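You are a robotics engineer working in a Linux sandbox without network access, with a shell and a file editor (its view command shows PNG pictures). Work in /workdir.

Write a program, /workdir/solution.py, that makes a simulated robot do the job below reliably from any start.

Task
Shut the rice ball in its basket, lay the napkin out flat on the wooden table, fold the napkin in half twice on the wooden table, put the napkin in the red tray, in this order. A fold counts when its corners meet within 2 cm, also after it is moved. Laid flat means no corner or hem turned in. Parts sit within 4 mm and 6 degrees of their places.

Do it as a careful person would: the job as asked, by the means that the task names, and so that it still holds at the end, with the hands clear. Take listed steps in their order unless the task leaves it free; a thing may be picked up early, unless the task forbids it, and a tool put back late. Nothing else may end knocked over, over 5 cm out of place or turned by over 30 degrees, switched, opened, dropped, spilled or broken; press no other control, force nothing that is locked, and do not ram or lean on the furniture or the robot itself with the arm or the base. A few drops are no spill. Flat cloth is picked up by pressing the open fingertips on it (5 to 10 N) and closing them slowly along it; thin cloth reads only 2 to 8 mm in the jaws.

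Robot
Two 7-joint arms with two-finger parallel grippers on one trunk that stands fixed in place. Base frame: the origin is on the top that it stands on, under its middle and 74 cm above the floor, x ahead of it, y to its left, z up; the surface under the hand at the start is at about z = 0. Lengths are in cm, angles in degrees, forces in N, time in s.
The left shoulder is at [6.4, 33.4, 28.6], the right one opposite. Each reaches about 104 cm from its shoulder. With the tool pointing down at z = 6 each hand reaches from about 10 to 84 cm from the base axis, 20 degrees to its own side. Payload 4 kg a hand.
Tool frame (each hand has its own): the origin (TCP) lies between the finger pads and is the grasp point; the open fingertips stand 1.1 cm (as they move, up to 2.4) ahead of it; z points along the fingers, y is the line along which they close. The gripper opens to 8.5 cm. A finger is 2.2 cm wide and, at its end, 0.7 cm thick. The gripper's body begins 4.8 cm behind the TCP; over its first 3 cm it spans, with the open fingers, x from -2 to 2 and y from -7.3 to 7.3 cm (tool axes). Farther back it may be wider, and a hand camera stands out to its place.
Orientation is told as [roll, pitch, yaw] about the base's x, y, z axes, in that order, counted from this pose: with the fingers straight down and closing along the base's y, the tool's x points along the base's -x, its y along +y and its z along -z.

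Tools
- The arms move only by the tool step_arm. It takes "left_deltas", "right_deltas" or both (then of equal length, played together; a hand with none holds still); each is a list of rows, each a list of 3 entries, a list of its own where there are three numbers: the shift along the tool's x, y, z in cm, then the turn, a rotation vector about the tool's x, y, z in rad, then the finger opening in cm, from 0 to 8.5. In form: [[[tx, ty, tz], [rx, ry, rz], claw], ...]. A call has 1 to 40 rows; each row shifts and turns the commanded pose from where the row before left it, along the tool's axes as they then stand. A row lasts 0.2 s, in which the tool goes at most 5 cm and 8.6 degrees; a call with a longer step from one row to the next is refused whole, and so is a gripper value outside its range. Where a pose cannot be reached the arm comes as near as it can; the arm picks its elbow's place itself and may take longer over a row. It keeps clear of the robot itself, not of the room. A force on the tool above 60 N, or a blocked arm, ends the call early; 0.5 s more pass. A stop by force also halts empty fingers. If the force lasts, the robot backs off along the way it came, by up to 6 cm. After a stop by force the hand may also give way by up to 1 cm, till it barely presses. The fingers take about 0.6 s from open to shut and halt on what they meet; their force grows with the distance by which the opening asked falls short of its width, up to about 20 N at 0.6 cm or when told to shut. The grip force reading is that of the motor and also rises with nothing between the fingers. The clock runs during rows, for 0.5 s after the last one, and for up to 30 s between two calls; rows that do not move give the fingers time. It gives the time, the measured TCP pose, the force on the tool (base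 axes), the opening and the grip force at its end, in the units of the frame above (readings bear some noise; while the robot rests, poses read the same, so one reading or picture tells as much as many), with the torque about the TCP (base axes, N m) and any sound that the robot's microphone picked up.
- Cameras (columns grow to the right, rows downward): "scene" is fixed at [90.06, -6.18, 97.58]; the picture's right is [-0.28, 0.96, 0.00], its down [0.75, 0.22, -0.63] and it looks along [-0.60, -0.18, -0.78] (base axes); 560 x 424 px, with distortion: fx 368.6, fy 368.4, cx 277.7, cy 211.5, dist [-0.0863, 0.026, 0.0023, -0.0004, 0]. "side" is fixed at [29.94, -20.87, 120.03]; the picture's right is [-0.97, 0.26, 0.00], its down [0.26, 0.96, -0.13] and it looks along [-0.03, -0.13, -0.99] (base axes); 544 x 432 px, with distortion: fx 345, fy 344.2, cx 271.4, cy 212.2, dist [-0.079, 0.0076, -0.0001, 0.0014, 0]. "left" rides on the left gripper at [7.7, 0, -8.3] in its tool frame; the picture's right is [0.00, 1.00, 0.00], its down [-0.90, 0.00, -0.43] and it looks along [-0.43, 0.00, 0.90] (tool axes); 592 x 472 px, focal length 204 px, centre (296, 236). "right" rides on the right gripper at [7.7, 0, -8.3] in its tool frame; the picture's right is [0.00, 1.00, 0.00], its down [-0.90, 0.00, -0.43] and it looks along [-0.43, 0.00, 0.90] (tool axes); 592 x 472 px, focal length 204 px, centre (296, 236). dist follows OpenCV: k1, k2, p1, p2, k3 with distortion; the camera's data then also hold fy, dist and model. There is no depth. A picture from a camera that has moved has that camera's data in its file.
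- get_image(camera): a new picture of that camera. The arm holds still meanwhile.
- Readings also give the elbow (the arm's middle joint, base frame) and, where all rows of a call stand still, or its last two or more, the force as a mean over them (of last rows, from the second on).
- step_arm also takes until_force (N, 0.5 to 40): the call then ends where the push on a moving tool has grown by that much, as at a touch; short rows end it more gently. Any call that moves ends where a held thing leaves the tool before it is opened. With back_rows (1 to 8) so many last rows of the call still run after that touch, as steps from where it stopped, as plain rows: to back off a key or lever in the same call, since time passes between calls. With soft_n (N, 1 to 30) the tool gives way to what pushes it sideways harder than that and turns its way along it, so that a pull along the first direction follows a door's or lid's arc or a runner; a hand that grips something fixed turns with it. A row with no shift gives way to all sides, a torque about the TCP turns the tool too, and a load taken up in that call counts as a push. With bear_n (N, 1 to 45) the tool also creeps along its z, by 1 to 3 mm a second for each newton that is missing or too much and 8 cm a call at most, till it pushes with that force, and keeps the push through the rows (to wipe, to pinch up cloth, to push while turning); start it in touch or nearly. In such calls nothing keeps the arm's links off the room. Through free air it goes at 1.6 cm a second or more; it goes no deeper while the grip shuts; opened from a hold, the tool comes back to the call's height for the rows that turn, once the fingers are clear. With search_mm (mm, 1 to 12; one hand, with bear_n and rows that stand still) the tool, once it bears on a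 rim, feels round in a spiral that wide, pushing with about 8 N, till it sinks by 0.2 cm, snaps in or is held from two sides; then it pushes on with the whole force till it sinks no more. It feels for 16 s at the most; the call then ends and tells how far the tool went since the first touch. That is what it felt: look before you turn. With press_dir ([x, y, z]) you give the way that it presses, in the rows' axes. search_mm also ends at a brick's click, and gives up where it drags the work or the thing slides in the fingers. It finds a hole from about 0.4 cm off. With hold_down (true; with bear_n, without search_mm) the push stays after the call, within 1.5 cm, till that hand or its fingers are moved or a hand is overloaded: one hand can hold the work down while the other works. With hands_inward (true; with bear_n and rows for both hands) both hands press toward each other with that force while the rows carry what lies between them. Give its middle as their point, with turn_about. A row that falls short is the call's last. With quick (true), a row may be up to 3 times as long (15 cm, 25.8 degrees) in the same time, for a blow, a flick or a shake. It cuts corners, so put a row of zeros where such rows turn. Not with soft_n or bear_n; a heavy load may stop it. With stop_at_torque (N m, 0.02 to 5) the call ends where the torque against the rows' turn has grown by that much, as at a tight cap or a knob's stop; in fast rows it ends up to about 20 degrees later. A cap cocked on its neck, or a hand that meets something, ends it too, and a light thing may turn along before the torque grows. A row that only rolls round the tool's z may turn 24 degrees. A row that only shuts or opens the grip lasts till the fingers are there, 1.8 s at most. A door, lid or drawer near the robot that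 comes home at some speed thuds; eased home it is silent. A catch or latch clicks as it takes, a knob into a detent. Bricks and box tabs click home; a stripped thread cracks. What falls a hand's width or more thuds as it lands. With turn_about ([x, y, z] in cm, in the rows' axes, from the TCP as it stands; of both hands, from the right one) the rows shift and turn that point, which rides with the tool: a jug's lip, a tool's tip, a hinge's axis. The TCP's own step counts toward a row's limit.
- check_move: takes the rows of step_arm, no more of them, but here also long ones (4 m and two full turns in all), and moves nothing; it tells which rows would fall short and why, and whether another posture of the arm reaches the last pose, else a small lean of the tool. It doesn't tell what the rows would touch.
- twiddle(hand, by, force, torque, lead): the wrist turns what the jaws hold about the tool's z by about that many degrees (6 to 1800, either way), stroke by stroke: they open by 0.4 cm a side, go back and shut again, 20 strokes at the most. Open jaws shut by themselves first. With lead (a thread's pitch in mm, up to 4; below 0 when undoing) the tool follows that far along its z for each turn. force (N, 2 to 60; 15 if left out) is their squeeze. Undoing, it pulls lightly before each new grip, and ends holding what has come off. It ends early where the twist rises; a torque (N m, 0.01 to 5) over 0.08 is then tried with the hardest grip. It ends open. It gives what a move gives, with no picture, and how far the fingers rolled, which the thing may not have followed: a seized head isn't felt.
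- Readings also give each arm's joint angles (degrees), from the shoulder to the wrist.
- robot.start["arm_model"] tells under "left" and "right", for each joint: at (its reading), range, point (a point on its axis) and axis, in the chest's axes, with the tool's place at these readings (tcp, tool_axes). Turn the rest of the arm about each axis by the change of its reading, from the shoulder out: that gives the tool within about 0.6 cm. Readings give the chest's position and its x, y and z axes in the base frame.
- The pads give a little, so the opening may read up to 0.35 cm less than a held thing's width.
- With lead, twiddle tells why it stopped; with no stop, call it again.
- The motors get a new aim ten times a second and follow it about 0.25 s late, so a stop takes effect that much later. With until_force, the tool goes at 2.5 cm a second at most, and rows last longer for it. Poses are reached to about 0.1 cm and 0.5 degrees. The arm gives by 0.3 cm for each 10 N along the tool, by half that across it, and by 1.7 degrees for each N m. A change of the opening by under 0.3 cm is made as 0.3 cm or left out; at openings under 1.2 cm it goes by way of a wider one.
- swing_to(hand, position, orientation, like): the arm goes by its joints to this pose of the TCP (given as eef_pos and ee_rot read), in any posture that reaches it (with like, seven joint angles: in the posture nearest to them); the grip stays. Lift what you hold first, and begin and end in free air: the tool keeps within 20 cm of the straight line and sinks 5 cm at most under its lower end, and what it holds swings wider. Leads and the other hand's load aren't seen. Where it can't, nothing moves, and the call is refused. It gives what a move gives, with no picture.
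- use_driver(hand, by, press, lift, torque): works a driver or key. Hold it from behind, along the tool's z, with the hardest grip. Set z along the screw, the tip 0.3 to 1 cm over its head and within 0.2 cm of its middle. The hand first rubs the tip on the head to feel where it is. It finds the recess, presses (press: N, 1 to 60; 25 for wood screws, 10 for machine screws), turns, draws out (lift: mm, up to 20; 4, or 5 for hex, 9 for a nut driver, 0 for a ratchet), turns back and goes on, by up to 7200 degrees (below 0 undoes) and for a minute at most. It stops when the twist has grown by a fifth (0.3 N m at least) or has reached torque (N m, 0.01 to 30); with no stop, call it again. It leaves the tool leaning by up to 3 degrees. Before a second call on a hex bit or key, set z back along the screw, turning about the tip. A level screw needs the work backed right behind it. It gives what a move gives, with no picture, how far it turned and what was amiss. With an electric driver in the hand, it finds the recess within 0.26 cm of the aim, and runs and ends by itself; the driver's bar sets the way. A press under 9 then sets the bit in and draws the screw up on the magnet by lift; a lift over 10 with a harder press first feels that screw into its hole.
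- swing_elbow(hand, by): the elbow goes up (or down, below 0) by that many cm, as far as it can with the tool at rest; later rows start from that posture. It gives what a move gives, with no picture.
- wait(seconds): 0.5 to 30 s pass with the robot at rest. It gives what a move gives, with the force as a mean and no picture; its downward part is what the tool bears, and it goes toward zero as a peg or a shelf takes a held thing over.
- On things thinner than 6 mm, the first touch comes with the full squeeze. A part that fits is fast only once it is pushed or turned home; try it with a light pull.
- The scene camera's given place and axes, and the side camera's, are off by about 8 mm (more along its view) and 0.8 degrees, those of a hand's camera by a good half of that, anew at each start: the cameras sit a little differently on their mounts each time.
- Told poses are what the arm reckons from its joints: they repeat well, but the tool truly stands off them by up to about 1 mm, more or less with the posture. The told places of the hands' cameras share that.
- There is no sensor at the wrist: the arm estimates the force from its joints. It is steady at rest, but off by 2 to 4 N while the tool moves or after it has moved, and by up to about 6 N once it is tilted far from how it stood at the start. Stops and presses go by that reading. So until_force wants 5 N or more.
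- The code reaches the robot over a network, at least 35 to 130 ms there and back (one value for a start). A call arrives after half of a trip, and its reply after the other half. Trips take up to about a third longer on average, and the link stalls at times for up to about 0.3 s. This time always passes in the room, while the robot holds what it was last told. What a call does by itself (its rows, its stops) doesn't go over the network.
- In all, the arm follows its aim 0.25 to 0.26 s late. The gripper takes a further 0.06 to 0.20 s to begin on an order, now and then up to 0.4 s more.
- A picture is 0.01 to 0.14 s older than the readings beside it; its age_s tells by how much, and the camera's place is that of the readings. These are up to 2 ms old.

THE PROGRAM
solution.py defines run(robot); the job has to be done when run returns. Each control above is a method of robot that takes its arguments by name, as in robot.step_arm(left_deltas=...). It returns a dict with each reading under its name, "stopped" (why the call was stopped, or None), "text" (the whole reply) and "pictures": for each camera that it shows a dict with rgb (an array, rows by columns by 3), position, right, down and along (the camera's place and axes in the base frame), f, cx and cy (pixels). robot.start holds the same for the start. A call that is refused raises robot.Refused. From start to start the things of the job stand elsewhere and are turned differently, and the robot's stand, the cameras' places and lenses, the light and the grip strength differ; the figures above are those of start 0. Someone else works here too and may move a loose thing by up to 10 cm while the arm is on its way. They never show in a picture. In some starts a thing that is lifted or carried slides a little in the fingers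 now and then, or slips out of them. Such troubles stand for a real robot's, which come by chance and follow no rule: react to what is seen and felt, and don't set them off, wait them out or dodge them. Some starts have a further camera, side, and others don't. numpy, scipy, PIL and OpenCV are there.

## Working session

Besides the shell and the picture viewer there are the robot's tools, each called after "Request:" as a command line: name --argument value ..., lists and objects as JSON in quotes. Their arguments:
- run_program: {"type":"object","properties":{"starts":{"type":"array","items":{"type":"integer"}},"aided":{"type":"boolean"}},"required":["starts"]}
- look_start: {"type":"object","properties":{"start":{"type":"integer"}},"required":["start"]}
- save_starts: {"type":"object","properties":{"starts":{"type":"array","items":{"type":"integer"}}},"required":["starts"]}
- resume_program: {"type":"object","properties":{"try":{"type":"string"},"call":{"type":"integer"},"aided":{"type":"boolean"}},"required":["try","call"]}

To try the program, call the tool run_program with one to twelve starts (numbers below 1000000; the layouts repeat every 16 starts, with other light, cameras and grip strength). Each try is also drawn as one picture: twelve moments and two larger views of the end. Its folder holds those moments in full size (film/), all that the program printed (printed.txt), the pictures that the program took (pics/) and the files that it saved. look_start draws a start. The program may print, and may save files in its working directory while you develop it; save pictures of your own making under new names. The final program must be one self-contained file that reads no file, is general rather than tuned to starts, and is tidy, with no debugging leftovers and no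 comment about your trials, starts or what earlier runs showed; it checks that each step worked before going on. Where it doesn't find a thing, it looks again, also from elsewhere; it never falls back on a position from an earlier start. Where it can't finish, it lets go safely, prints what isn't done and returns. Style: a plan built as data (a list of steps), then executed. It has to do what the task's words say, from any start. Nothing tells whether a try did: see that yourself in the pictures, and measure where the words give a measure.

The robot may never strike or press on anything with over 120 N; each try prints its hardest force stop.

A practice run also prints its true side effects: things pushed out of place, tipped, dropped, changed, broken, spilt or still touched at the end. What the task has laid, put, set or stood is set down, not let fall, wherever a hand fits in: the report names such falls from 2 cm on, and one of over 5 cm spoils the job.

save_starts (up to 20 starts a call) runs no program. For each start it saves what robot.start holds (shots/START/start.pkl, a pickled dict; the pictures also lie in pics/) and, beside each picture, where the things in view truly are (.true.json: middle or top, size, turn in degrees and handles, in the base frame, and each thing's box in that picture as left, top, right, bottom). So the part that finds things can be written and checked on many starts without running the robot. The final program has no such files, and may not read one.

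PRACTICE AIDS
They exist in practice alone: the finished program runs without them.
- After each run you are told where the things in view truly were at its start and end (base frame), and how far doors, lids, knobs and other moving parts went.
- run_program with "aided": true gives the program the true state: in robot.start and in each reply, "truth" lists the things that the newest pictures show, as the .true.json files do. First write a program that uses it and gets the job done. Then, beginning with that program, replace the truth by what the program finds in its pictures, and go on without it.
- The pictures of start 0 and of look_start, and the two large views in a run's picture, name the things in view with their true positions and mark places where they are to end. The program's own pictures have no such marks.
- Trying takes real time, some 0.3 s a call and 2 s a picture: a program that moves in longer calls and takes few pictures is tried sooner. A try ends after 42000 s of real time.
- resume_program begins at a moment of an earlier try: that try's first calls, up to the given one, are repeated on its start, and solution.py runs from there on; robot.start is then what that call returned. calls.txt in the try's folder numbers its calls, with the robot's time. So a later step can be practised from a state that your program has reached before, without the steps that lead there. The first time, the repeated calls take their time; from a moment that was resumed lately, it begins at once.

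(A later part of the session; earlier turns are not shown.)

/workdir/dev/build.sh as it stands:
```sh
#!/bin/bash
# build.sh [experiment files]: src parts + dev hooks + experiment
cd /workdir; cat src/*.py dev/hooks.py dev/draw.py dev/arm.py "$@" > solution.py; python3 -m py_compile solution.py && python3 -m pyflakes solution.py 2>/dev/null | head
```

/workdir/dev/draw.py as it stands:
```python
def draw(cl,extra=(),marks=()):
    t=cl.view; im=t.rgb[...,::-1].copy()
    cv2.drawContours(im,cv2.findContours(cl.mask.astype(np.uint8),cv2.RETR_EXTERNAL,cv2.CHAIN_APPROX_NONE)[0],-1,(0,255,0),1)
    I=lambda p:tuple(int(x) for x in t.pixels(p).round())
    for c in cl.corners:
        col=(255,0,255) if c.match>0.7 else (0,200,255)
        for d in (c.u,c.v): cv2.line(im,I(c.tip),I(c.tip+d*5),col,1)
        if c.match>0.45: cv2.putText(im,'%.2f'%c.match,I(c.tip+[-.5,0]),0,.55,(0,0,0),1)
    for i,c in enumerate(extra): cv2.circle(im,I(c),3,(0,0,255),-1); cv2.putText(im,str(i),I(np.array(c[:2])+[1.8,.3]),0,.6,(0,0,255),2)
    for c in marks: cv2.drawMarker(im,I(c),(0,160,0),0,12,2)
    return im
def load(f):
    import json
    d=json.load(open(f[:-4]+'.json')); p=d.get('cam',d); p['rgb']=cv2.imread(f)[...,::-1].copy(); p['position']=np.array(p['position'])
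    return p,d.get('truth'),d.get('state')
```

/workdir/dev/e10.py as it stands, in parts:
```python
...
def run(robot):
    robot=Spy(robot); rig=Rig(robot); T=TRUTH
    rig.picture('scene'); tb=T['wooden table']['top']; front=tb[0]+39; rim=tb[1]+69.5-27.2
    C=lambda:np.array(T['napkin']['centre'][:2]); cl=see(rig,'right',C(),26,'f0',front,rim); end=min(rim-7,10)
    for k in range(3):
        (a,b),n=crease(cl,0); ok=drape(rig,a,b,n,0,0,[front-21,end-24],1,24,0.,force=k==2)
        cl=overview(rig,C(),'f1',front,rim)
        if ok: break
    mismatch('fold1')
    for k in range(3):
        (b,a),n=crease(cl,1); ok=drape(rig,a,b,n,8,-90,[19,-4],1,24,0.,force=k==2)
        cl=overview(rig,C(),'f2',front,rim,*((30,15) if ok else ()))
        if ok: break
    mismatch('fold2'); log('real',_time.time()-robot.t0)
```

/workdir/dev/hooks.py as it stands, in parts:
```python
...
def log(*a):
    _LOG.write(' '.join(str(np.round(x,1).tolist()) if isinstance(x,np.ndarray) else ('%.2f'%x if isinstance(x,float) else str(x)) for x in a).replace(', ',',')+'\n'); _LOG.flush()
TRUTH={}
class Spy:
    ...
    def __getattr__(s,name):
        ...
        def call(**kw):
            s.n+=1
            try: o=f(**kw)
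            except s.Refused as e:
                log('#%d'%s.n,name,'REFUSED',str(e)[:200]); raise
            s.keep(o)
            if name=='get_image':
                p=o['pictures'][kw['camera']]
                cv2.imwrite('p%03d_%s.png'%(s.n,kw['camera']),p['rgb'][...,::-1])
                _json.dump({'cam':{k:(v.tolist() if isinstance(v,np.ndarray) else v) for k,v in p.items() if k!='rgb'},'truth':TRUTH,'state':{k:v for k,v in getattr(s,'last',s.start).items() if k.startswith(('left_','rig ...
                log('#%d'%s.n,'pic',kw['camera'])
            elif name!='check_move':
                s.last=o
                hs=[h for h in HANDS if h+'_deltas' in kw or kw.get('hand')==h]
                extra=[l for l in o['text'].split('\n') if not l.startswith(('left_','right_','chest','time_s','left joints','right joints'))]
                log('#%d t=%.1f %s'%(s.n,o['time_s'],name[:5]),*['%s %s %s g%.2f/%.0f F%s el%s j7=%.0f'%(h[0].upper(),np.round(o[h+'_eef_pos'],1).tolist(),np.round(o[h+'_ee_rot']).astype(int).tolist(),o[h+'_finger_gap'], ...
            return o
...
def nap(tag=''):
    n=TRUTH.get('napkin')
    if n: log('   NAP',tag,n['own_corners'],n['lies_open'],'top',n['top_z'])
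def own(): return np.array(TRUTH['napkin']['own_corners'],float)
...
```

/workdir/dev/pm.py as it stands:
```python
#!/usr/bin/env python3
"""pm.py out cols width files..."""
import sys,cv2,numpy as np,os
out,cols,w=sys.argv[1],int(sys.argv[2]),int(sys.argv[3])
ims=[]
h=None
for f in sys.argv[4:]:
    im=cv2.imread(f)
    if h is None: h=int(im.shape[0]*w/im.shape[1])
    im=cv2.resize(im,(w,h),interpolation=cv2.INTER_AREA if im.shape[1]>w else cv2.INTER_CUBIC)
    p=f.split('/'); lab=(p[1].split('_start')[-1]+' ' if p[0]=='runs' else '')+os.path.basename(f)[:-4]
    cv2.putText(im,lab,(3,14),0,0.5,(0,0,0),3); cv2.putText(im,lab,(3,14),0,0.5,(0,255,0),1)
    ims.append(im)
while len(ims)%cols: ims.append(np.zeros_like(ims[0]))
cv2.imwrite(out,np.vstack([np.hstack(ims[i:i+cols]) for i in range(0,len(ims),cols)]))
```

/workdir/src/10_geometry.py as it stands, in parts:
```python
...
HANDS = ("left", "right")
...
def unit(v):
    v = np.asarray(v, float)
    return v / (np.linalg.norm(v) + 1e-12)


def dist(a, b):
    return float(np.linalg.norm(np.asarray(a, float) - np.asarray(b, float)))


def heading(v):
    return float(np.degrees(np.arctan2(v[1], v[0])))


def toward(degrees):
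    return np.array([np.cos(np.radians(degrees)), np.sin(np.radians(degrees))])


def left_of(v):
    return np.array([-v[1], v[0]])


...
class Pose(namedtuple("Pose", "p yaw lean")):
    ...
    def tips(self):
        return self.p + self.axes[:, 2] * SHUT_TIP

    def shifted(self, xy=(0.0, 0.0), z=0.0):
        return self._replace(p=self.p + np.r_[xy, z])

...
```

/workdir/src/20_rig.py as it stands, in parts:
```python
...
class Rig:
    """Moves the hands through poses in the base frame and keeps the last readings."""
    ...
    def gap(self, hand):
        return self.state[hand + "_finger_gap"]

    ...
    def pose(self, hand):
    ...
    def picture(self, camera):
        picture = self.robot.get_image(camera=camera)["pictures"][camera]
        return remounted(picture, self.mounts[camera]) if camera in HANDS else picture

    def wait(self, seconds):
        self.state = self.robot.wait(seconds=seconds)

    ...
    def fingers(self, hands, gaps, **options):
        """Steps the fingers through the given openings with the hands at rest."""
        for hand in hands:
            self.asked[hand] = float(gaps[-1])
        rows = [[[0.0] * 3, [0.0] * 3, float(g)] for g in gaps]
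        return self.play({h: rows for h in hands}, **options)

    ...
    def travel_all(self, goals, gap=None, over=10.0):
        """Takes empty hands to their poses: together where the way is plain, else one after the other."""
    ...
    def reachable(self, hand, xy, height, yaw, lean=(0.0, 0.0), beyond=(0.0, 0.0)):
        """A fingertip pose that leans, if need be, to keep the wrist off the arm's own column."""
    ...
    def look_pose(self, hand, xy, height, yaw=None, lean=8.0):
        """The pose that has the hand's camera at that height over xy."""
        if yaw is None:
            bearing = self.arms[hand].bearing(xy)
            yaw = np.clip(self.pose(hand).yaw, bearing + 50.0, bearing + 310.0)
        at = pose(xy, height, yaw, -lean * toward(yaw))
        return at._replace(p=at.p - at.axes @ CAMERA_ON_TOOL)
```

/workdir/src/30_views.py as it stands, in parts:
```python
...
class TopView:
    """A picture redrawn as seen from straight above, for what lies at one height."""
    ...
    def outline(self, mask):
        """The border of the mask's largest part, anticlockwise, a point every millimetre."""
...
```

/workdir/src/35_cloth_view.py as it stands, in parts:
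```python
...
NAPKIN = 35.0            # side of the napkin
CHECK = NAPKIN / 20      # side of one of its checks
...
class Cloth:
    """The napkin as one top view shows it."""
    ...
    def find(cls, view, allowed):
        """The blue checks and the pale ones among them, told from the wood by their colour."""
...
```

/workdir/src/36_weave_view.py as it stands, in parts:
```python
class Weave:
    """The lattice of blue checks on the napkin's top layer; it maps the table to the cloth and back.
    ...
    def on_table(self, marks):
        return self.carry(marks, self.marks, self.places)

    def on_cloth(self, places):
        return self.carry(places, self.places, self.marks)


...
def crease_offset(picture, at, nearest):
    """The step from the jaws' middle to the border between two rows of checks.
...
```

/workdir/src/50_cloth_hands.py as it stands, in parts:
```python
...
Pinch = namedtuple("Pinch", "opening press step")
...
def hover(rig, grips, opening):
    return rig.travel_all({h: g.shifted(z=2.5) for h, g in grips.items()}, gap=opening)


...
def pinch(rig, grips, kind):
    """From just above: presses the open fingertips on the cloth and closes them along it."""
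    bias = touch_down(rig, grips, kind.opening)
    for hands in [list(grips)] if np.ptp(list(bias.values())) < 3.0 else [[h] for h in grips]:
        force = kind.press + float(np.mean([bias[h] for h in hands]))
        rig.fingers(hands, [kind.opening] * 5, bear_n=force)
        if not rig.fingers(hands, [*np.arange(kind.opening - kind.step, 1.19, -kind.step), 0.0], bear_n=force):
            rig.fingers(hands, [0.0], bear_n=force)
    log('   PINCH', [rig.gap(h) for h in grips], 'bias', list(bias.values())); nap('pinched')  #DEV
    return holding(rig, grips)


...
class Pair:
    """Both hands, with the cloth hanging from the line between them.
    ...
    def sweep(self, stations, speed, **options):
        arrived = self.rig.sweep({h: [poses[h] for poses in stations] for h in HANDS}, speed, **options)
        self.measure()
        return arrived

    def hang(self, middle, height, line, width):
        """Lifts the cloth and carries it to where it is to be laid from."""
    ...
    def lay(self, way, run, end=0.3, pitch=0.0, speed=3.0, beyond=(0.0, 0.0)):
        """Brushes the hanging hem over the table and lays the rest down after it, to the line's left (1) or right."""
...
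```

View /workdir/start0/pics/000_scene.png

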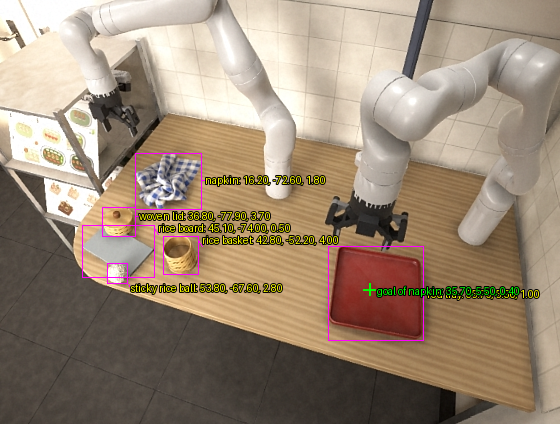

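```bash
cd /workdir; grep -vE "^#" runs/015_start8/log.txt | cut -c1-150 | head -70; sed -n 50,85p runs/015_start8/calls.txt | cut -c1-100; ls runs/015_start8
```

```text
   NAP f0 [[17.1,13.8,0.9],[52.0,14.5,0.2],[52.3,-19.9,0.1],[17.7,-20.7,0.9]] 0.96 top 1.00
   CREASE mid 0.89 snapped 0.88 n 99 len 31.27
   HOVER left -0.37
   HOVER right -0.34
   PINCH [0.21,0.21] bias [0.8,0.8]
   NAP pinched [[16.8,12.0,0.9],[51.9,13.5,0.3],[52.7,-18.6,0.1],[17.9,-19.6,1.0]] 0.89 top 1.60
   ERR [-0.18,-0.06] [0.21,0.21]
   WIDTH 30.96 cloth 31.27
   NAP hung [[17.1,-13.0,1.7],[51.9,-13.5,1.2],[51.8,-13.6,1.1],[17.4,-15.5,2.2]] 0.06 top 19.20
   NAP still [[17.1,-13.0,1.7],[51.9,-13.5,1.2],[51.8,-13.6,1.1],[17.4,-15.5,2.2]] 0.06 top 19.20
   NAP laid [[17.1,-5.7,0.1],[52.7,-6.1,0.1],[52.1,-6.7,0.1],[17.2,-5.8,0.9]] 0.48 top 1.80
   NAP opened [[17.1,-5.7,0.1],[52.7,-6.2,0.1],[52.1,-6.7,0.1],[17.2,-5.8,0.9]] 0.49 top 1.70
   NAP f1 [[17.1,-5.7,0.1],[52.7,-6.2,0.1],[52.1,-6.7,0.1],[17.2,-5.8,0.9]] 0.50 top 1.40
   MISS fold1 [0.8,0.8,34.9,35.0,35.5,35.6] top 1.40
   CREASE mid -0.91 snapped -0.88 n 50 len 13.83
   HOVER left -0.27
   HOVER right -0.21
   PINCH [0.53,0.21] bias [0.7,1.8]
   NAP pinched [[18.7,-6.1,0.1],[51.7,-6.0,0.1],[51.1,-6.5,0.1],[19.2,-6.2,0.9]] 0.46 top 2.30
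   ERR [-0.05,0.03] [0.53,0.21]
   WIDTH 13.37 cloth 13.83
   NAP hung [[17.5,-5.9,0.1],[25.4,-5.7,0.1],[19.7,-12.9,1.9],[16.2,-11.6,2.1]] 0.11 top 19.20
   NAP still [[17.5,-5.9,0.1],[25.3,-5.7,0.1],[19.8,-12.9,1.8],[16.8,-11.6,2.0]] 0.11 top 19.20
   NAP laid [[23.4,-4.8,0.1],[28.9,-4.5,0.1],[27.5,-13.1,0.3],[26.7,-11.3,0.8]] 0.27 top 3.60
   NAP opened [[23.3,-4.8,0.1],[28.9,-4.6,0.1],[27.5,-13.1,0.3],[26.7,-11.3,0.8]] 0.28 top 3.50
   NAP f2 [[23.3,-4.8,0.1],[28.9,-4.6,0.1],[27.5,-13.1,0.3],[26.7,-11.3,0.8]] 0.28 top 3.60
   MISS fold2 [2.0,5.6,7.1,7.4,8.6,9.3] top 3.60
real 210.19
50 128.9 s step_arm
51 131.4 s step_arm
52 131.6 s get_image
53 133.2 s step_arm
54 135.7 s step_arm
55 135.8 s get_image
56 135.9 s get_image
57 136.0 s get_image
58 139.7 s step_arm
59 139.8 s get_image
60 139.9 s get_image
61 141.1 s step_arm
62 142.7 s step_arm
63 146.3 s step_arm
64 146.4 s get_image
65 146.5 s get_image
66 149.1 s step_arm
67 151.3 s swing_elbow
68 152.9 s wait
69 153.0 s get_image
70 156.8 s step_arm
71 156.9 s get_image
72 157.0 s get_image
73 158.0 s step_arm
74 160.2 s step_arm
75 162.6 s step_arm
76 162.7 s get_image
77 175.7 s swing_to
78 176.9 s step_arm
79 180.5 s step_arm
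80 180.6 s get_image
81 180.7 s get_image
82 181.9 s step_arm
83 183.5 s step_arm
84 191.5 s step_arm
85 191.6 s get_image
calls.txt
f0.png
f1.png
f2.png
film
film.png
log.txt
p001_scene.json
p001_scene.png
p002_right.json
p002_right.png
p004_left.json
p004_left.png
p005_right.json
p005_right.png
p009_left.json
p009_left.png
p010_right.json
p010_right.png
p014_scene.json
p014_scene.png
p016_right.json
p016_right.png
p017_left.json
p017_left.png
p021_right.json
p021_right.png
p025_left.json
p025_left.png
p026_right.json
p026_right.png
p030_left.json
p030_left.png
p031_right.json
p031_right.png
p034_scene.json
p034_scene.png
p036_right.json
p036_right.png
p037_left.json
p037_left.png
p041_right.json
p041_right.png
pics
printed.txt
solution.py
```

```bash
cd /workdir
cat > dev/e12.py <<'E'
def see(rig,hand,centre,half,name):
    v=TopView(rig.picture(hand),centre,half); g=v.grid
    cl=Cloth.find(v,(g[...,0]<W.front+.5)&(g[...,1]<W.rim)); nap(name)
    cv2.imwrite(name+'.png',draw(cl,own())); return cl
class W: pass
def overview(rig,centre,name,height=43,half=26):
    rig.travel_all({'left':pose([38,26],24,float(np.clip(rig.pose('left').yaw,40,290))),'right':rig.look_pose('right',centre,height)})
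    return see(rig,'right',centre,half,name)
def crease(cl,axis):
    w=Weave(cl); o=w.on_cloth(cl.outline[::3]); lo,hi=np.percentile(o,[8,92],axis=0); mid=(lo+hi)/2; k=1-axis
    snapped=(np.round(mid[k]/CHECK-.5)+.5)*CHECK; near=o[abs(o[:,k]-snapped)<2.5][:,axis]
    marks=np.zeros((2,2)); marks[:,k]=snapped; marks[:,axis]=near.min(),near.max()
    return w.on_table(marks),marks[1,axis]-marks[0,axis]
def mismatch(tag):
    oc=own(); log('   MISS',tag,sorted(round(dist(oc[i],oc[j]),1) for i in range(4) for j in range(i)),'top',TRUTH['napkin']['top_z'])
def C(): return np.array(TRUTH['napkin']['centre'][:2])
def begin(robot):
    robot=Spy(robot); rig=Rig(robot); T=TRUTH; log('VARIANT',V)
    rig.picture('scene'); tb=T['wooden table']['top']; W.front=tb[0]+39; W.rim=tb[1]+69.5-27.2
    return robot,rig
def run(robot):
    robot,rig=begin(robot); cl=see(rig,'right',C(),26,'f1'); K=Pinch(*V['K']); splay=V.get('splay',8)
    (b,a),n=crease(cl,1); e=unit(b-a); a=a+e*2.0; b=b-e*V.get('inset',2.0); G={}; ahead=left_of(e)
    for h,p,k in (('left',a,1),('right',b,-1)): G[h]=rig.reachable(h,p,0,heading(e*k),e*k*splay)
    hover(rig,G,K.opening)
    for h in HANDS:
        off=crease_offset(rig.picture(h),rig.pose(h),0.)
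        G[h]=G[h].shifted(rig.pose(h).tips[:2]-G[h].tips[:2]+off)
    pinch(rig,G,K); log('   GRIPF',[rig.state[h+'_grasp_force'] for h in HANDS]); rig.picture('right')
    pr=Pair(rig,splay); log('   WIDTH',pr.width)
    pr.hang(np.array([19.,-4]),NAPKIN/2-K.opening/2+2.4,-90,pr.width+.1); rig.picture('scene'); log('   HELD',[rig.gap(h) for h in HANDS])
    pr.lay(1,24,.4,0,2.2); d=left_of(toward(pr.line)); rig.picture('right')
    rig.fingers(HANDS,[1.5]); nap('opened')
    rig.sweep({h:[rig.pose(h).shifted(d*1.5,1.5),rig.pose(h).shifted(d*3,5),rig.pose(h).shifted(d*3,12)] for h in HANDS},2.5,gap=2.5)
    overview(rig,C(),'f2',30,15); mismatch('fold2'); log('real',_time.time()-robot.t0)
E
cat > dev/bv.sh <<'E'
#!/bin/bash
# bv.sh experiment "dict args"
cd /workdir; echo "V=dict($2)" > dev/var.py; dev/build.sh dev/var.py $1
E
chmod +x dev/bv.sh; dev/bv.sh dev/e12.py "K=(5,7,.5)"
```

```text
(no output)
```

Request:
resume_program --try "015_start8" --call 76 --aided true

```text
start 8: the program ran to its end; ended at 205 s after 19 calls; force stops 0; side effects: rice tray was pushed out of place; picture: runs/017_start8/film.png
truly, at the start (base frame, cm): rice basket middle [43.1, -49.0, 4.0], turned 123.0 degrees; sticky rice ball middle [48.7, -63.7, 3.2], turned 20.0 degrees; woven lid middle [40.3, -83.8, 3.6], turned 51.0 degrees; napkin middle [21.2, -77.9, 1.6], its own corners [[25.7, -77.8, 0.1], [26.7, -87.9, 1.8], [17.1, -89.8, 0.1], [12.7, -62.8, 0.3]], 36% lying open; wooden table top [16.5, -22.5, 0.0], turned -90.0 degrees; rice tray top [35.8, 3.7, 0.4], turned 58.0 degrees; red tray middle [35.8, 3.7, 1.0], turned 58.0 degrees; rice board middle [43.3, -70.4, 0.5], turned 82.0 degrees
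truly, at the end (base frame, cm): rice basket middle [43.1, -49.0, 4.0], turned 123.0 degrees; sticky rice ball middle [48.7, -63.7, 3.2], turned 20.0 degrees; woven lid middle [40.3, -83.8, 3.6], turned 51.0 degrees; napkin middle [34.1, -0.7, 0.8], its own corners [[20.2, 3.6, 0.1], [33.8, 1.2, 0.1], [28.2, -13.4, 0.3], [27.1, -10.7, 0.4]], 33% lying open; wooden table top [16.5, -22.5, 0.0], turned -90.0 degrees; rice tray top [35.7, 32.5, 0.4], turned 90.0 degrees; red tray middle [35.7, 32.5, 1.0], turned 90.0 degrees
```

```bash
cd /workdir; dev/bv.sh dev/e12.py "K=(3.2,25,.33)"
```

```text
(no output)
```

Request:
resume_program --try "015_start8" --call 76 --aided true

```text
start 8: the program ran to its end; ended at 204 s after 19 calls; force stops 0; side effects: rice tray was pushed out of place; picture: runs/018_start8/film.png
truly, at the start (base frame, cm): rice basket middle [43.1, -49.0, 4.0], turned 123.0 degrees; sticky rice ball middle [48.7, -63.7, 3.2], turned 20.0 degrees; woven lid middle [40.3, -83.8, 3.6], turned 51.0 degrees; napkin middle [21.2, -77.9, 1.6], its own corners [[25.7, -77.8, 0.1], [26.7, -87.9, 1.8], [17.1, -89.8, 0.1], [12.7, -62.8, 0.3]], 36% lying open; wooden table top [16.5, -22.5, 0.0], turned -90.0 degrees; rice tray top [35.8, 3.7, 0.4], turned 58.0 degrees; red tray middle [35.8, 3.7, 1.0], turned 58.0 degrees; rice board middle [43.3, -70.4, 0.5], turned 82.0 degrees
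truly, at the end (base frame, cm): rice basket middle [43.1, -49.0, 4.0], turned 123.0 degrees; sticky rice ball middle [48.7, -63.7, 3.2], turned 20.0 degrees; woven lid middle [40.3, -83.8, 3.6], turned 51.0 degrees; napkin middle [34.7, -2.7, 0.9], its own corners [[23.1, -5.4, 0.1], [29.5, -6.1, 0.1], [27.4, -12.5, 0.3], [27.0, -10.5, 0.5]], 28% lying open; wooden table top [16.5, -22.5, 0.0], turned -90.0 degrees; rice tray top [35.7, 32.5, 0.4], turned 90.0 degrees; red tray middle [35.7, 32.5, 1.0], turned 90.0 degrees
```

```bash
cd /workdir; for r in 017 018; do grep -vE "^#" runs/${r}_start8/log.txt | cut -c1-130; done
```

```text
VARIANT {'K': (5,7,0.5)}
   NAP f1 [[17.1,-5.7,0.1],[52.7,-6.2,0.1],[52.1,-6.7,0.1],[17.2,-5.8,0.9]] 0.50 top 1.40
   PINCH [0.69,0.53] bias [0.6,2.1]
   NAP pinched [[19.3,-6.0,0.1],[50.8,-6.3,0.1],[49.2,-7.5,0.1],[19.6,-5.9,1.0]] 0.44 top 2.30
   GRIPF [3.9,3.4]
   WIDTH 13.45
   NAP hung [[16.0,-3.7,0.1],[31.9,0.7,0.1],[20.4,-12.6,1.3],[18.1,-11.4,1.5]] 0.16 top 18.80
   HELD [0.16,0.21]
   NAP laid [[20.3,3.6,0.1],[33.7,1.2,0.1],[28.2,-13.4,0.2],[27.2,-10.8,0.4]] 0.32 top 2.80
   NAP opened [[20.2,3.6,0.1],[33.8,1.2,0.1],[28.2,-13.4,0.3],[27.1,-10.7,0.4]] 0.32 top 2.90
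   NAP f2 [[20.2,3.6,0.1],[33.8,1.2,0.1],[28.2,-13.4,0.3],[27.1,-10.7,0.4]] 0.33 top 2.80
   MISS fold2 [2.9,13.7,13.8,15.6,15.9,18.8] top 2.80
real 126.40
VARIANT {'K': (3.2,25,0.33)}
   NAP f1 [[17.1,-5.7,0.1],[52.7,-6.2,0.1],[52.1,-6.7,0.1],[17.2,-5.8,0.9]] 0.50 top 1.40
   PINCH [0.44,0.53] bias [0.6,1.2]
   NAP pinched [[19.0,-6.3,0.1],[51.7,-5.9,0.1],[51.2,-6.5,0.1],[19.3,-6.3,0.9]] 0.46 top 2.20
   GRIPF [3.8,4.5]
   WIDTH 12.88
   NAP hung [[18.3,-6.6,0.1],[25.1,-6.9,0.1],[19.4,-12.3,1.5],[16.7,-11.4,1.6]] 0.11 top 18.90
   HELD [0.28,0.21]
   NAP laid [[23.1,-5.5,0.1],[29.4,-6.2,0.1],[27.3,-12.6,0.2],[26.9,-10.6,0.5]] 0.27 top 4.10
   NAP opened [[23.1,-5.4,0.1],[29.5,-6.1,0.1],[27.4,-12.5,0.3],[27.0,-10.5,0.5]] 0.28 top 4.00
   NAP f2 [[23.1,-5.4,0.1],[29.5,-6.1,0.1],[27.4,-12.5,0.3],[27.0,-10.5,0.5]] 0.28 top 4.00
   MISS fold2 [2.0,5.1,6.4,6.4,6.7,8.3] top 4.00
real 128.13
```

```bash
cd /workdir; ls runs/017_start8/p0*png; python3 dev/pm.py v/a.png 3 500 runs/017_start8/p0{10_right,12_scene,14_right}.png runs/018_start8/p0{10_right,12_scene,14_right}.png; grep -E "^#" runs/017_start8/log.txt | cut -c1-200 | sed -n 3,14p
```

```text
runs/017_start8/p001_scene.png
runs/017_start8/p002_right.png
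runs/017_start8/p006_left.png
runs/017_start8/p007_right.png
runs/017_start8/p011_right.png
runs/017_start8/p013_scene.png
runs/017_start8/p015_right.png
runs/017_start8/p019_right.png
#3 t=175.9 swing L [34.9,9.5,10.0] [0,-8,-89] g2.48/0 F[2,0,1] el[20,24,67] j7=-110 
#4 t=177.1 step_ L [34.9,9.5,5.1] [0,-8,-90] g4.99/0 F[1,-1,1] el[25,21,64] j7=-107 
#5 t=180.7 step_ R [35.0,-5.1,5.1] [0,-8,91] g4.99/0 F[-2,1,-1] el[23,-18,64] j7=-107 
#6 pic left
#7 pic right
#8 t=182.3 step_ L [34.6,9.4,2.7] [0,-8,-90] g4.99/0 F[1,-1,1] el[27,21,63] j7=-105 R [34.7,-5.0,2.7] [0,-8,90] g4.99/0 F[-2,-1,2] el[25,-17,62] j7=-106 
#9 t=183.9 step_ L [34.6,9.3,2.3] [0,-8,-90] g5.04/2 F[0,1,8] el[27,20,63] j7=-105 R [34.8,-5.0,2.4] [0,-8,90] g4.99/1 F[-1,-2,6] el[25,-17,62] j7=-106 
#10 t=191.3 step_ L [34.7,9.3,2.7] [0,-8,-90] g0.69/4 F[0,-1,9] el[27,21,63] j7=-105 R [34.9,-4.8,2.7] [0,-8,90] g0.53/3 F[-1,2,8] el[25,-17,62] j7=-105 
#11 pic right
#12 t=194.0 step_ L [18.9,3.2,19.5] [0,-8,-90] g0.16/30 F[1,0,0] el[8,29,70] j7=-148 R [18.9,-11.2,19.6] [0,-8,90] g0.21/31 F[2,2,0] el[5,-35,71] j7=-140 
#13 pic scene
#14 t=197.9 step_ L [42.9,3.0,3.2] [0,-8,-91] g0.16/30 F[-2,-1,7] el[29,17,60] j7=-110 R [43.0,-11.4,3.1] [0,-8,89] g0.21/31 F[-1,1,3] el[29,-20,61] j7=-90 [ WARN:0@0.017] global loadsave.cpp:275 findDecoder imread_('runs/017_start8/p010_right.png'): can't open/read file: check file path/integrity
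Traceback (most recent call last):
  File "/workdir/dev/pm.py", line 9, in <module>
    if h is None: h=int(im.shape[0]*w/im.shape[1])
                        ^^^^^^^^
AttributeError: 'NoneType' object has no attribute 'shape'
```

View /workdir/v/a.png

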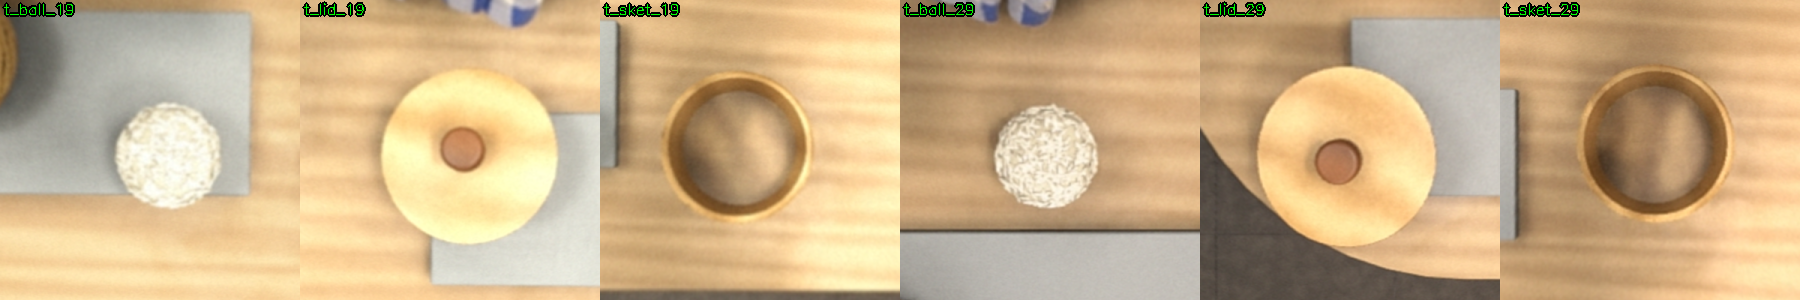

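```bash
cd /workdir; python3 dev/pm.py v/a.png 3 500 runs/017_start8/p0{11_right,13_scene,15_right}.png runs/018_start8/p0{11_right,13_scene,15_right}.png; grep -hE "^#(9|10|12) " runs/018_start8/log.txt | cut -c1-200;  grep -hE -B1 "PINCH" runs/008_start5/log.txt runs/015_start8/log.txt | grep -oE "g[0-9.]+/[0-9]+" | tr '\n' ' '
```

```text
#9 t=183.9 step_ L [34.7,9.3,2.6] [0,-8,-90] g3.31/3 F[-1,5,25] el[27,20,63] j7=-105 R [35.0,-4.8,2.5] [0,-8,90] g3.36/4 F[-1,-6,24] el[25,-17,62] j7=-105 
#10 t=191.0 step_ L [34.6,9.1,2.6] [0,-8,-90] g0.44/4 F[-4,1,26] el[27,20,63] j7=-106 R [35.3,-4.5,2.6] [-1,-8,90] g0.53/4 F[2,0,27] el[25,-16,62] j7=-105 
#12 t=193.7 step_ L [19.0,3.0,19.9] [0,-8,-93] g0.28/31 F[2,0,1] el[8,29,70] j7=-146 R [18.9,-11.1,20.0] [2,-8,87] g0.21/31 F[0,2,0] el[6,-35,71] j7=-141 
g0.19/39 g0.24/8 g0.19/39 g0.83/34 g0.19/39 g0.29/39 g0.24/38 g0.32/13 g0.64/10 g0.21/31 g0.21/31 g0.53/4 g0.21/31 
```

View /workdir/v/a.png

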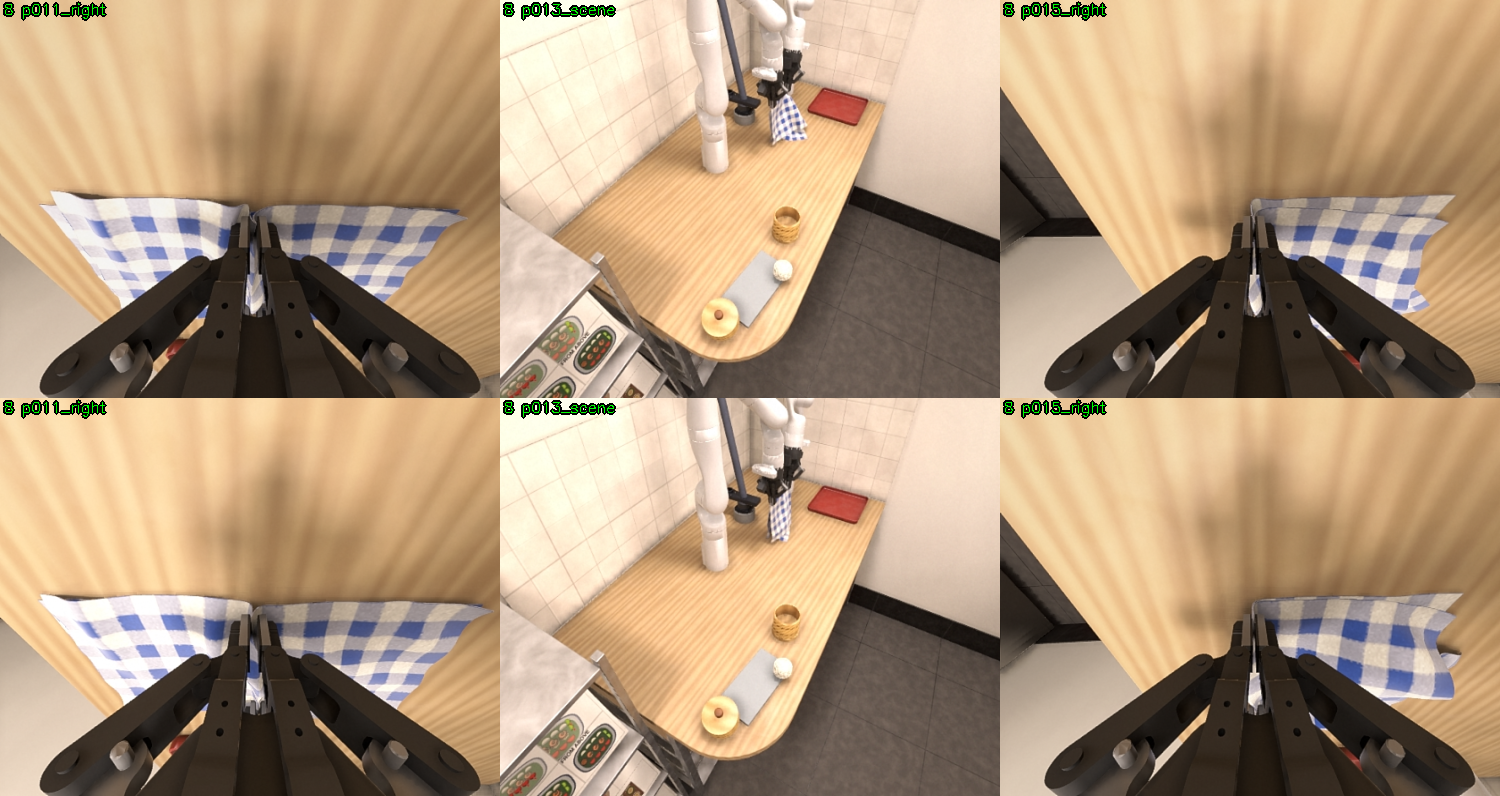

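```bash
cd /workdir; python3 - <<'E'
s=open('dev/e12.py').read()
head,tail=s.split("def run(robot):")
open('dev/lib2.py','w').write(head)
open('dev/e12.py','w').write("def run(robot):"+tail)
E
cat > dev/e13.py <<'E'
def st(rig,tag): log('   G',tag,[(rig.gap(h),round(rig.state[h+'_grasp_force'])) for h in HANDS],own()[:,:2],TRUTH['napkin']['top_z'])
def run(robot):
    robot,rig=begin(robot); cl=see(rig,'right',C(),26,'f1'); K=Pinch(*V['K']); splay=V.get('splay',8)
    (b,a),n=crease(cl,1); e=unit(b-a); a=a+e*2.0; b=b-e*V.get('inset',2.0); G={}; ahead=left_of(e)
    for h,p,k in (('left',a,1),('right',b,-1)): G[h]=rig.reachable(h,p,0,heading(e*k),e*k*splay)
    hover(rig,G,K.opening)
    for h in HANDS:
        off=crease_offset(rig.picture(h),rig.pose(h),0.)
        G[h]=G[h].shifted(rig.pose(h).tips[:2]-G[h].tips[:2]+off)
    pinch(rig,G,K); st(rig,'pinch')
    for k in range(2): rig.wait(.7); st(rig,'wait')
    for dz in (.5,1,2,3,5):
        rig.sweep({h:[rig.pose(h).shifted(z=dz)] for h in HANDS},1.); st(rig,'up%s'%dz)
        if dz>=2: rig.picture('right')
E
sed -i 's#dev/build.sh dev/var.py $1#dev/build.sh dev/var.py dev/lib2.py $1#' dev/bv.sh; dev/bv.sh dev/e13.py "K=(5,7,.5)"
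```

```text
(no output)
```

Request:
resume_program --try "015_start8" --call 76 --aided true

```text
start 8: the program ran to its end; ended at 202 s after 20 calls; force stops 0; side effects: rice tray was pushed out of place; napkin is still touched; picture: runs/019_start8/film.png
truly, at the start (base frame, cm): rice basket middle [43.1, -49.0, 4.0], turned 123.0 degrees; sticky rice ball middle [48.7, -63.7, 3.2], turned 20.0 degrees; woven lid middle [40.3, -83.8, 3.6], turned 51.0 degrees; napkin middle [21.2, -77.9, 1.6], its own corners [[25.7, -77.8, 0.1], [26.7, -87.9, 1.8], [17.1, -89.8, 0.1], [12.7, -62.8, 0.3]], 36% lying open; wooden table top [16.5, -22.5, 0.0], turned -90.0 degrees; rice tray top [35.8, 3.7, 0.4], turned 58.0 degrees; red tray middle [35.8, 3.7, 1.0], turned 58.0 degrees; rice board middle [43.3, -70.4, 0.5], turned 82.0 degrees
truly, at the end (base frame, cm): rice basket middle [43.1, -49.0, 4.0], turned 123.0 degrees; sticky rice ball middle [48.7, -63.7, 3.2], turned 20.0 degrees; woven lid middle [40.3, -83.8, 3.6], turned 51.0 degrees; napkin middle [34.7, 1.7, 4.9], its own corners [[26.1, -6.4, 0.1], [43.4, -7.5, 0.1], [41.7, -8.5, 0.1], [26.4, -6.2, 0.9]], 27% lying open; wooden table top [16.5, -22.5, 0.0], turned -90.0 degrees; rice tray top [35.7, 32.5, 0.4], turned 90.0 degrees; red tray middle [35.7, 32.5, 1.0], turned 90.0 degrees
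```

```bash
cd /workdir; d=$(ls -d runs/* | tail -1); echo $d; grep -E "^   G " $d/log.txt | cut -c1-130; ls $d/p0*right.png
```

```text
runs/019_start8
   G pinch [(0.55,3),(0.53,3)] [[18.9,-5.7],[50.7,-6.2],[49.9,-6.9],[19.2,-5.3]] 2.40
   G wait [(0.55,4),(0.53,3)] [[18.9,-5.7],[50.7,-6.2],[49.9,-6.9],[19.2,-5.3]] 2.40
   G wait [(0.55,4),(0.53,3)] [[18.9,-5.7],[50.7,-6.2],[49.9,-6.9],[19.2,-5.3]] 2.40
   G up0.5 [(0.16,31),(0.32,31)] [[18.7,-5.8],[50.6,-6.1],[49.2,-7.3],[19.0,-5.4]] 2.50
   G up1 [(0.16,30),(0.32,32)] [[18.7,-5.8],[50.6,-6.1],[49.1,-7.3],[19.0,-5.4]] 3.40
   G up2 [(0.16,31),(0.32,31)] [[19.3,-5.9],[49.9,-6.6],[48.4,-7.7],[19.6,-5.6]] 5.40
   G up3 [(0.16,31),(0.32,31)] [[21.0,-6.2],[48.0,-7.1],[46.4,-8.1],[21.3,-5.9]] 8.30
   G up5 [(0.16,31),(0.32,31)] [[26.1,-6.4],[43.4,-7.5],[41.8,-8.5],[26.4,-6.2]] 13.30
runs/019_start8/p002_right.png
runs/019_start8/p007_right.png
runs/019_start8/p016_right.png
runs/019_start8/p018_right.png
runs/019_start8/p020_right.png
```

```bash
cd /workdir; python3 - <<'E'
s=open('src/50_cloth_hands.py').read()
s=s.replace("""            rig.fingers(hands, [0.0], bear_n=force)
    log(""","""            rig.fingers(hands, [0.0], bear_n=force)
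    rig.sweep({h: [rig.pose(h).shifted(z=0.5)] for h in grips}, 0.6)
    log(""")
s=s.replace('''    """From just above: presses the open fingertips on the cloth and closes them along it."""''','''    """From just above: presses the open fingertips on the cloth and closes them along it.

    The jaws shut fully only when they are off the table, so it ends with a slight lift.
    """''')
open('src/50_cloth_hands.py','w').write(s)
E
cat > dev/last.sh <<'E'
#!/bin/bash
# last.sh n regex : matching lines of the last n tries
cd /workdir; for d in $(ls -d runs/* | tail -$1); do echo -n "${d#runs/}: "; grep -E "$2" $d/log.txt | sed -E 's/^ +//; s/array//g' | cut -c1-${3:-110} | tr '\n' '|'; echo; done
E
chmod +x dev/last.sh
dev/bv.sh dev/e12.py "K=(5,7,.5)"
```

```text
(no output)
```

Request:
resume_program --try "015_start8" --call 76 --aided true

```text
start 8: the program ran to its end; ended at 201 s after 20 calls; force stops 0; side effects: rice tray was pushed out of place; picture: runs/020_start8/film.png
truly, at the start (base frame, cm): rice basket middle [43.1, -49.0, 4.0], turned 123.0 degrees; sticky rice ball middle [48.7, -63.7, 3.2], turned 20.0 degrees; woven lid middle [40.3, -83.8, 3.6], turned 51.0 degrees; napkin middle [21.2, -77.9, 1.6], its own corners [[25.7, -77.8, 0.1], [26.7, -87.9, 1.8], [17.1, -89.8, 0.1], [12.7, -62.8, 0.3]], 36% lying open; wooden table top [16.5, -22.5, 0.0], turned -90.0 degrees; rice tray top [35.8, 3.7, 0.4], turned 58.0 degrees; red tray middle [35.8, 3.7, 1.0], turned 58.0 degrees; rice board middle [43.3, -70.4, 0.5], turned 82.0 degrees
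truly, at the end (base frame, cm): rice basket middle [43.1, -49.0, 4.0], turned 123.0 degrees; sticky rice ball middle [48.7, -63.7, 3.2], turned 20.0 degrees; woven lid middle [40.3, -83.8, 3.6], turned 51.0 degrees; napkin middle [35.4, -4.3, 0.4], its own corners [[26.5, -12.2, 0.1], [26.7, -12.5, 0.1], [29.1, -14.3, 0.3], [26.9, -11.8, 1.2]], 27% lying open; wooden table top [16.5, -22.5, 0.0], turned -90.0 degrees; rice tray top [35.7, 32.5, 0.4], turned 90.0 degrees; red tray middle [35.7, 32.5, 1.0], turned 90.0 degrees
```

```bash
cd /workdir; dev/bv.sh dev/e12.py "K=(3.6,20,.33)"
```

```text
(no output)
```

Request:
resume_program --try "015_start8" --call 76 --aided true

```text
start 8: the program ran to its end; ended at 205 s after 20 calls; force stops 0; side effects: rice tray was pushed out of place; picture: runs/021_start8/film.png
truly, at the start (base frame, cm): rice basket middle [43.1, -49.0, 4.0], turned 123.0 degrees; sticky rice ball middle [48.7, -63.7, 3.2], turned 20.0 degrees; woven lid middle [40.3, -83.8, 3.6], turned 51.0 degrees; napkin middle [21.2, -77.9, 1.6], its own corners [[25.7, -77.8, 0.1], [26.7, -87.9, 1.8], [17.1, -89.8, 0.1], [12.7, -62.8, 0.3]], 36% lying open; wooden table top [16.5, -22.5, 0.0], turned -90.0 degrees; rice tray top [35.8, 3.7, 0.4], turned 58.0 degrees; red tray middle [35.8, 3.7, 1.0], turned 58.0 degrees; rice board middle [43.3, -70.4, 0.5], turned 82.0 degrees
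truly, at the end (base frame, cm): rice basket middle [43.1, -49.0, 4.0], turned 123.0 degrees; sticky rice ball middle [48.7, -63.7, 3.2], turned 20.0 degrees; woven lid middle [40.3, -83.8, 3.6], turned 51.0 degrees; napkin middle [34.9, -3.3, 0.7], its own corners [[23.6, -6.2, 0.1], [23.8, -6.5, 0.1], [28.2, -13.6, 0.3], [27.2, -11.7, 0.8]], 28% lying open; wooden table top [16.5, -22.5, 0.0], turned -90.0 degrees; rice tray top [35.7, 32.5, 0.4], turned 90.0 degrees; red tray middle [35.7, 32.5, 1.0], turned 90.0 degrees
```

```bash
cd /workdir; dev/bv.sh dev/e12.py "K=(6.8,9,.5)"
```

```text
(no output)
```

Request:
resume_program --try "015_start8" --call 76 --aided true

```text
start 8: the program ran to its end; ended at 207 s after 20 calls; force stops 0; side effects: rice tray was pushed out of place; picture: runs/022_start8/film.png
truly, at the start (base frame, cm): rice basket middle [43.1, -49.0, 4.0], turned 123.0 degrees; sticky rice ball middle [48.7, -63.7, 3.2], turned 20.0 degrees; woven lid middle [40.3, -83.8, 3.6], turned 51.0 degrees; napkin middle [21.2, -77.9, 1.6], its own corners [[25.7, -77.8, 0.1], [26.7, -87.9, 1.8], [17.1, -89.8, 0.1], [12.7, -62.8, 0.3]], 36% lying open; wooden table top [16.5, -22.5, 0.0], turned -90.0 degrees; rice tray top [35.8, 3.7, 0.4], turned 58.0 degrees; red tray middle [35.8, 3.7, 1.0], turned 58.0 degrees; rice board middle [43.3, -70.4, 0.5], turned 82.0 degrees
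truly, at the end (base frame, cm): rice basket middle [43.1, -49.0, 4.0], turned 123.0 degrees; sticky rice ball middle [48.7, -63.7, 3.2], turned 20.0 degrees; woven lid middle [40.3, -83.8, 3.6], turned 51.0 degrees; napkin middle [37.5, -3.8, 0.5], its own corners [[28.7, -12.0, 0.1], [29.1, -11.8, 0.1], [31.0, -13.5, 0.3], [28.7, -11.7, 0.9]], 27% lying open; wooden table top [16.5, -22.5, 0.0], turned -90.0 degrees; rice tray top [35.7, 32.5, 0.4], turned 90.0 degrees; red tray middle [35.7, 32.5, 1.0], turned 90.0 degrees
```

```bash
cd /workdir; dev/last.sh 3 "VARIANT|PINCH|pinched|hung|HELD|NAP f2|MISS"
```

```text
020_start8: VARIANT {'K': (5,7,0.5)}|PINCH [0.16,0.32] bias [1.1,1.7]|NAP pinched [[18.8,-5.5,0.1],[50.6,-6.1,0.1],[48.9,-7.6,0.1],[19.1,-5.1,1.3]] 0.45 top 2.60|NAP hung [[18.9,-11.7,0.9],[19.1,-12.7,1.1],[18.7,-14.2,3.0],[17.0,-10.8,1.8]] 0.07 top 19.30|HELD [0.16,0.32]|NAP f2 [[26.5,-12.2,0.1],[26.7,-12.5,0.1],[29.1,-14.3,0.3],[26.9,-11.8,1.2]] 0.27 top 2.10|MISS fold2 [0.4,1.2,1.3,3.0,3.3,3.4] top 2.10|
021_start8: VARIANT {'K': (3.6,20,0.33)}|PINCH [0.28,0.21] bias [0.2,1.1]|NAP pinched [[18.9,-6.0,0.1],[51.2,-6.4,0.1],[50.5,-7.0,0.1],[19.3,-6.1,0.9]] 0.45 top 2.20|NAP hung [[17.3,-5.9,0.1],[23.3,-8.0,0.1],[19.0,-12.7,2.1],[16.4,-11.3,2.1]] 0.09 top 19.40|HELD [0.28,0.21]|NAP f2 [[23.6,-6.2,0.1],[23.8,-6.5,0.1],[28.2,-13.6,0.3],[27.2,-11.7,0.8]] 0.28 top 2.30|MISS fold2 [0.4,2.2,6.3,6.6,8.4,8.7] top 2.30|
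022_start8: VARIANT {'K': (6.8,9,0.5)}|PINCH [0.28,0.32] bias [1.0,2.0]|NAP pinched [[20.0,-5.5,0.1],[49.3,-6.4,0.1],[48.5,-7.0,0.1],[20.3,-5.5,0.9]] 0.42 top 3.50|NAP hung [[19.5,-11.3,1.9],[20.3,-12.4,1.9],[20.6,-13.0,2.5],[17.6,-11.4,2.6]] 0.07 top 19.70|HELD [0.28,0.32]|NAP f2 [[28.7,-12.0,0.1],[29.1,-11.8,0.1],[31.0,-13.5,0.3],[28.7,-11.7,0.9]] 0.27 top 2.60|MISS fold2 [0.4,0.9,0.9,2.6,2.8,3.0] top 2.60|
```

```bash
cd /workdir; python3 dev/pm.py v/a.png 4 440 runs/020_start8/{f1.png,p012_right.png,p016_right.png,f2.png} runs/022_start8/{p014_scene.png,p012_right.png,p016_right.png,f2.png}
```

```text
(no output)
```

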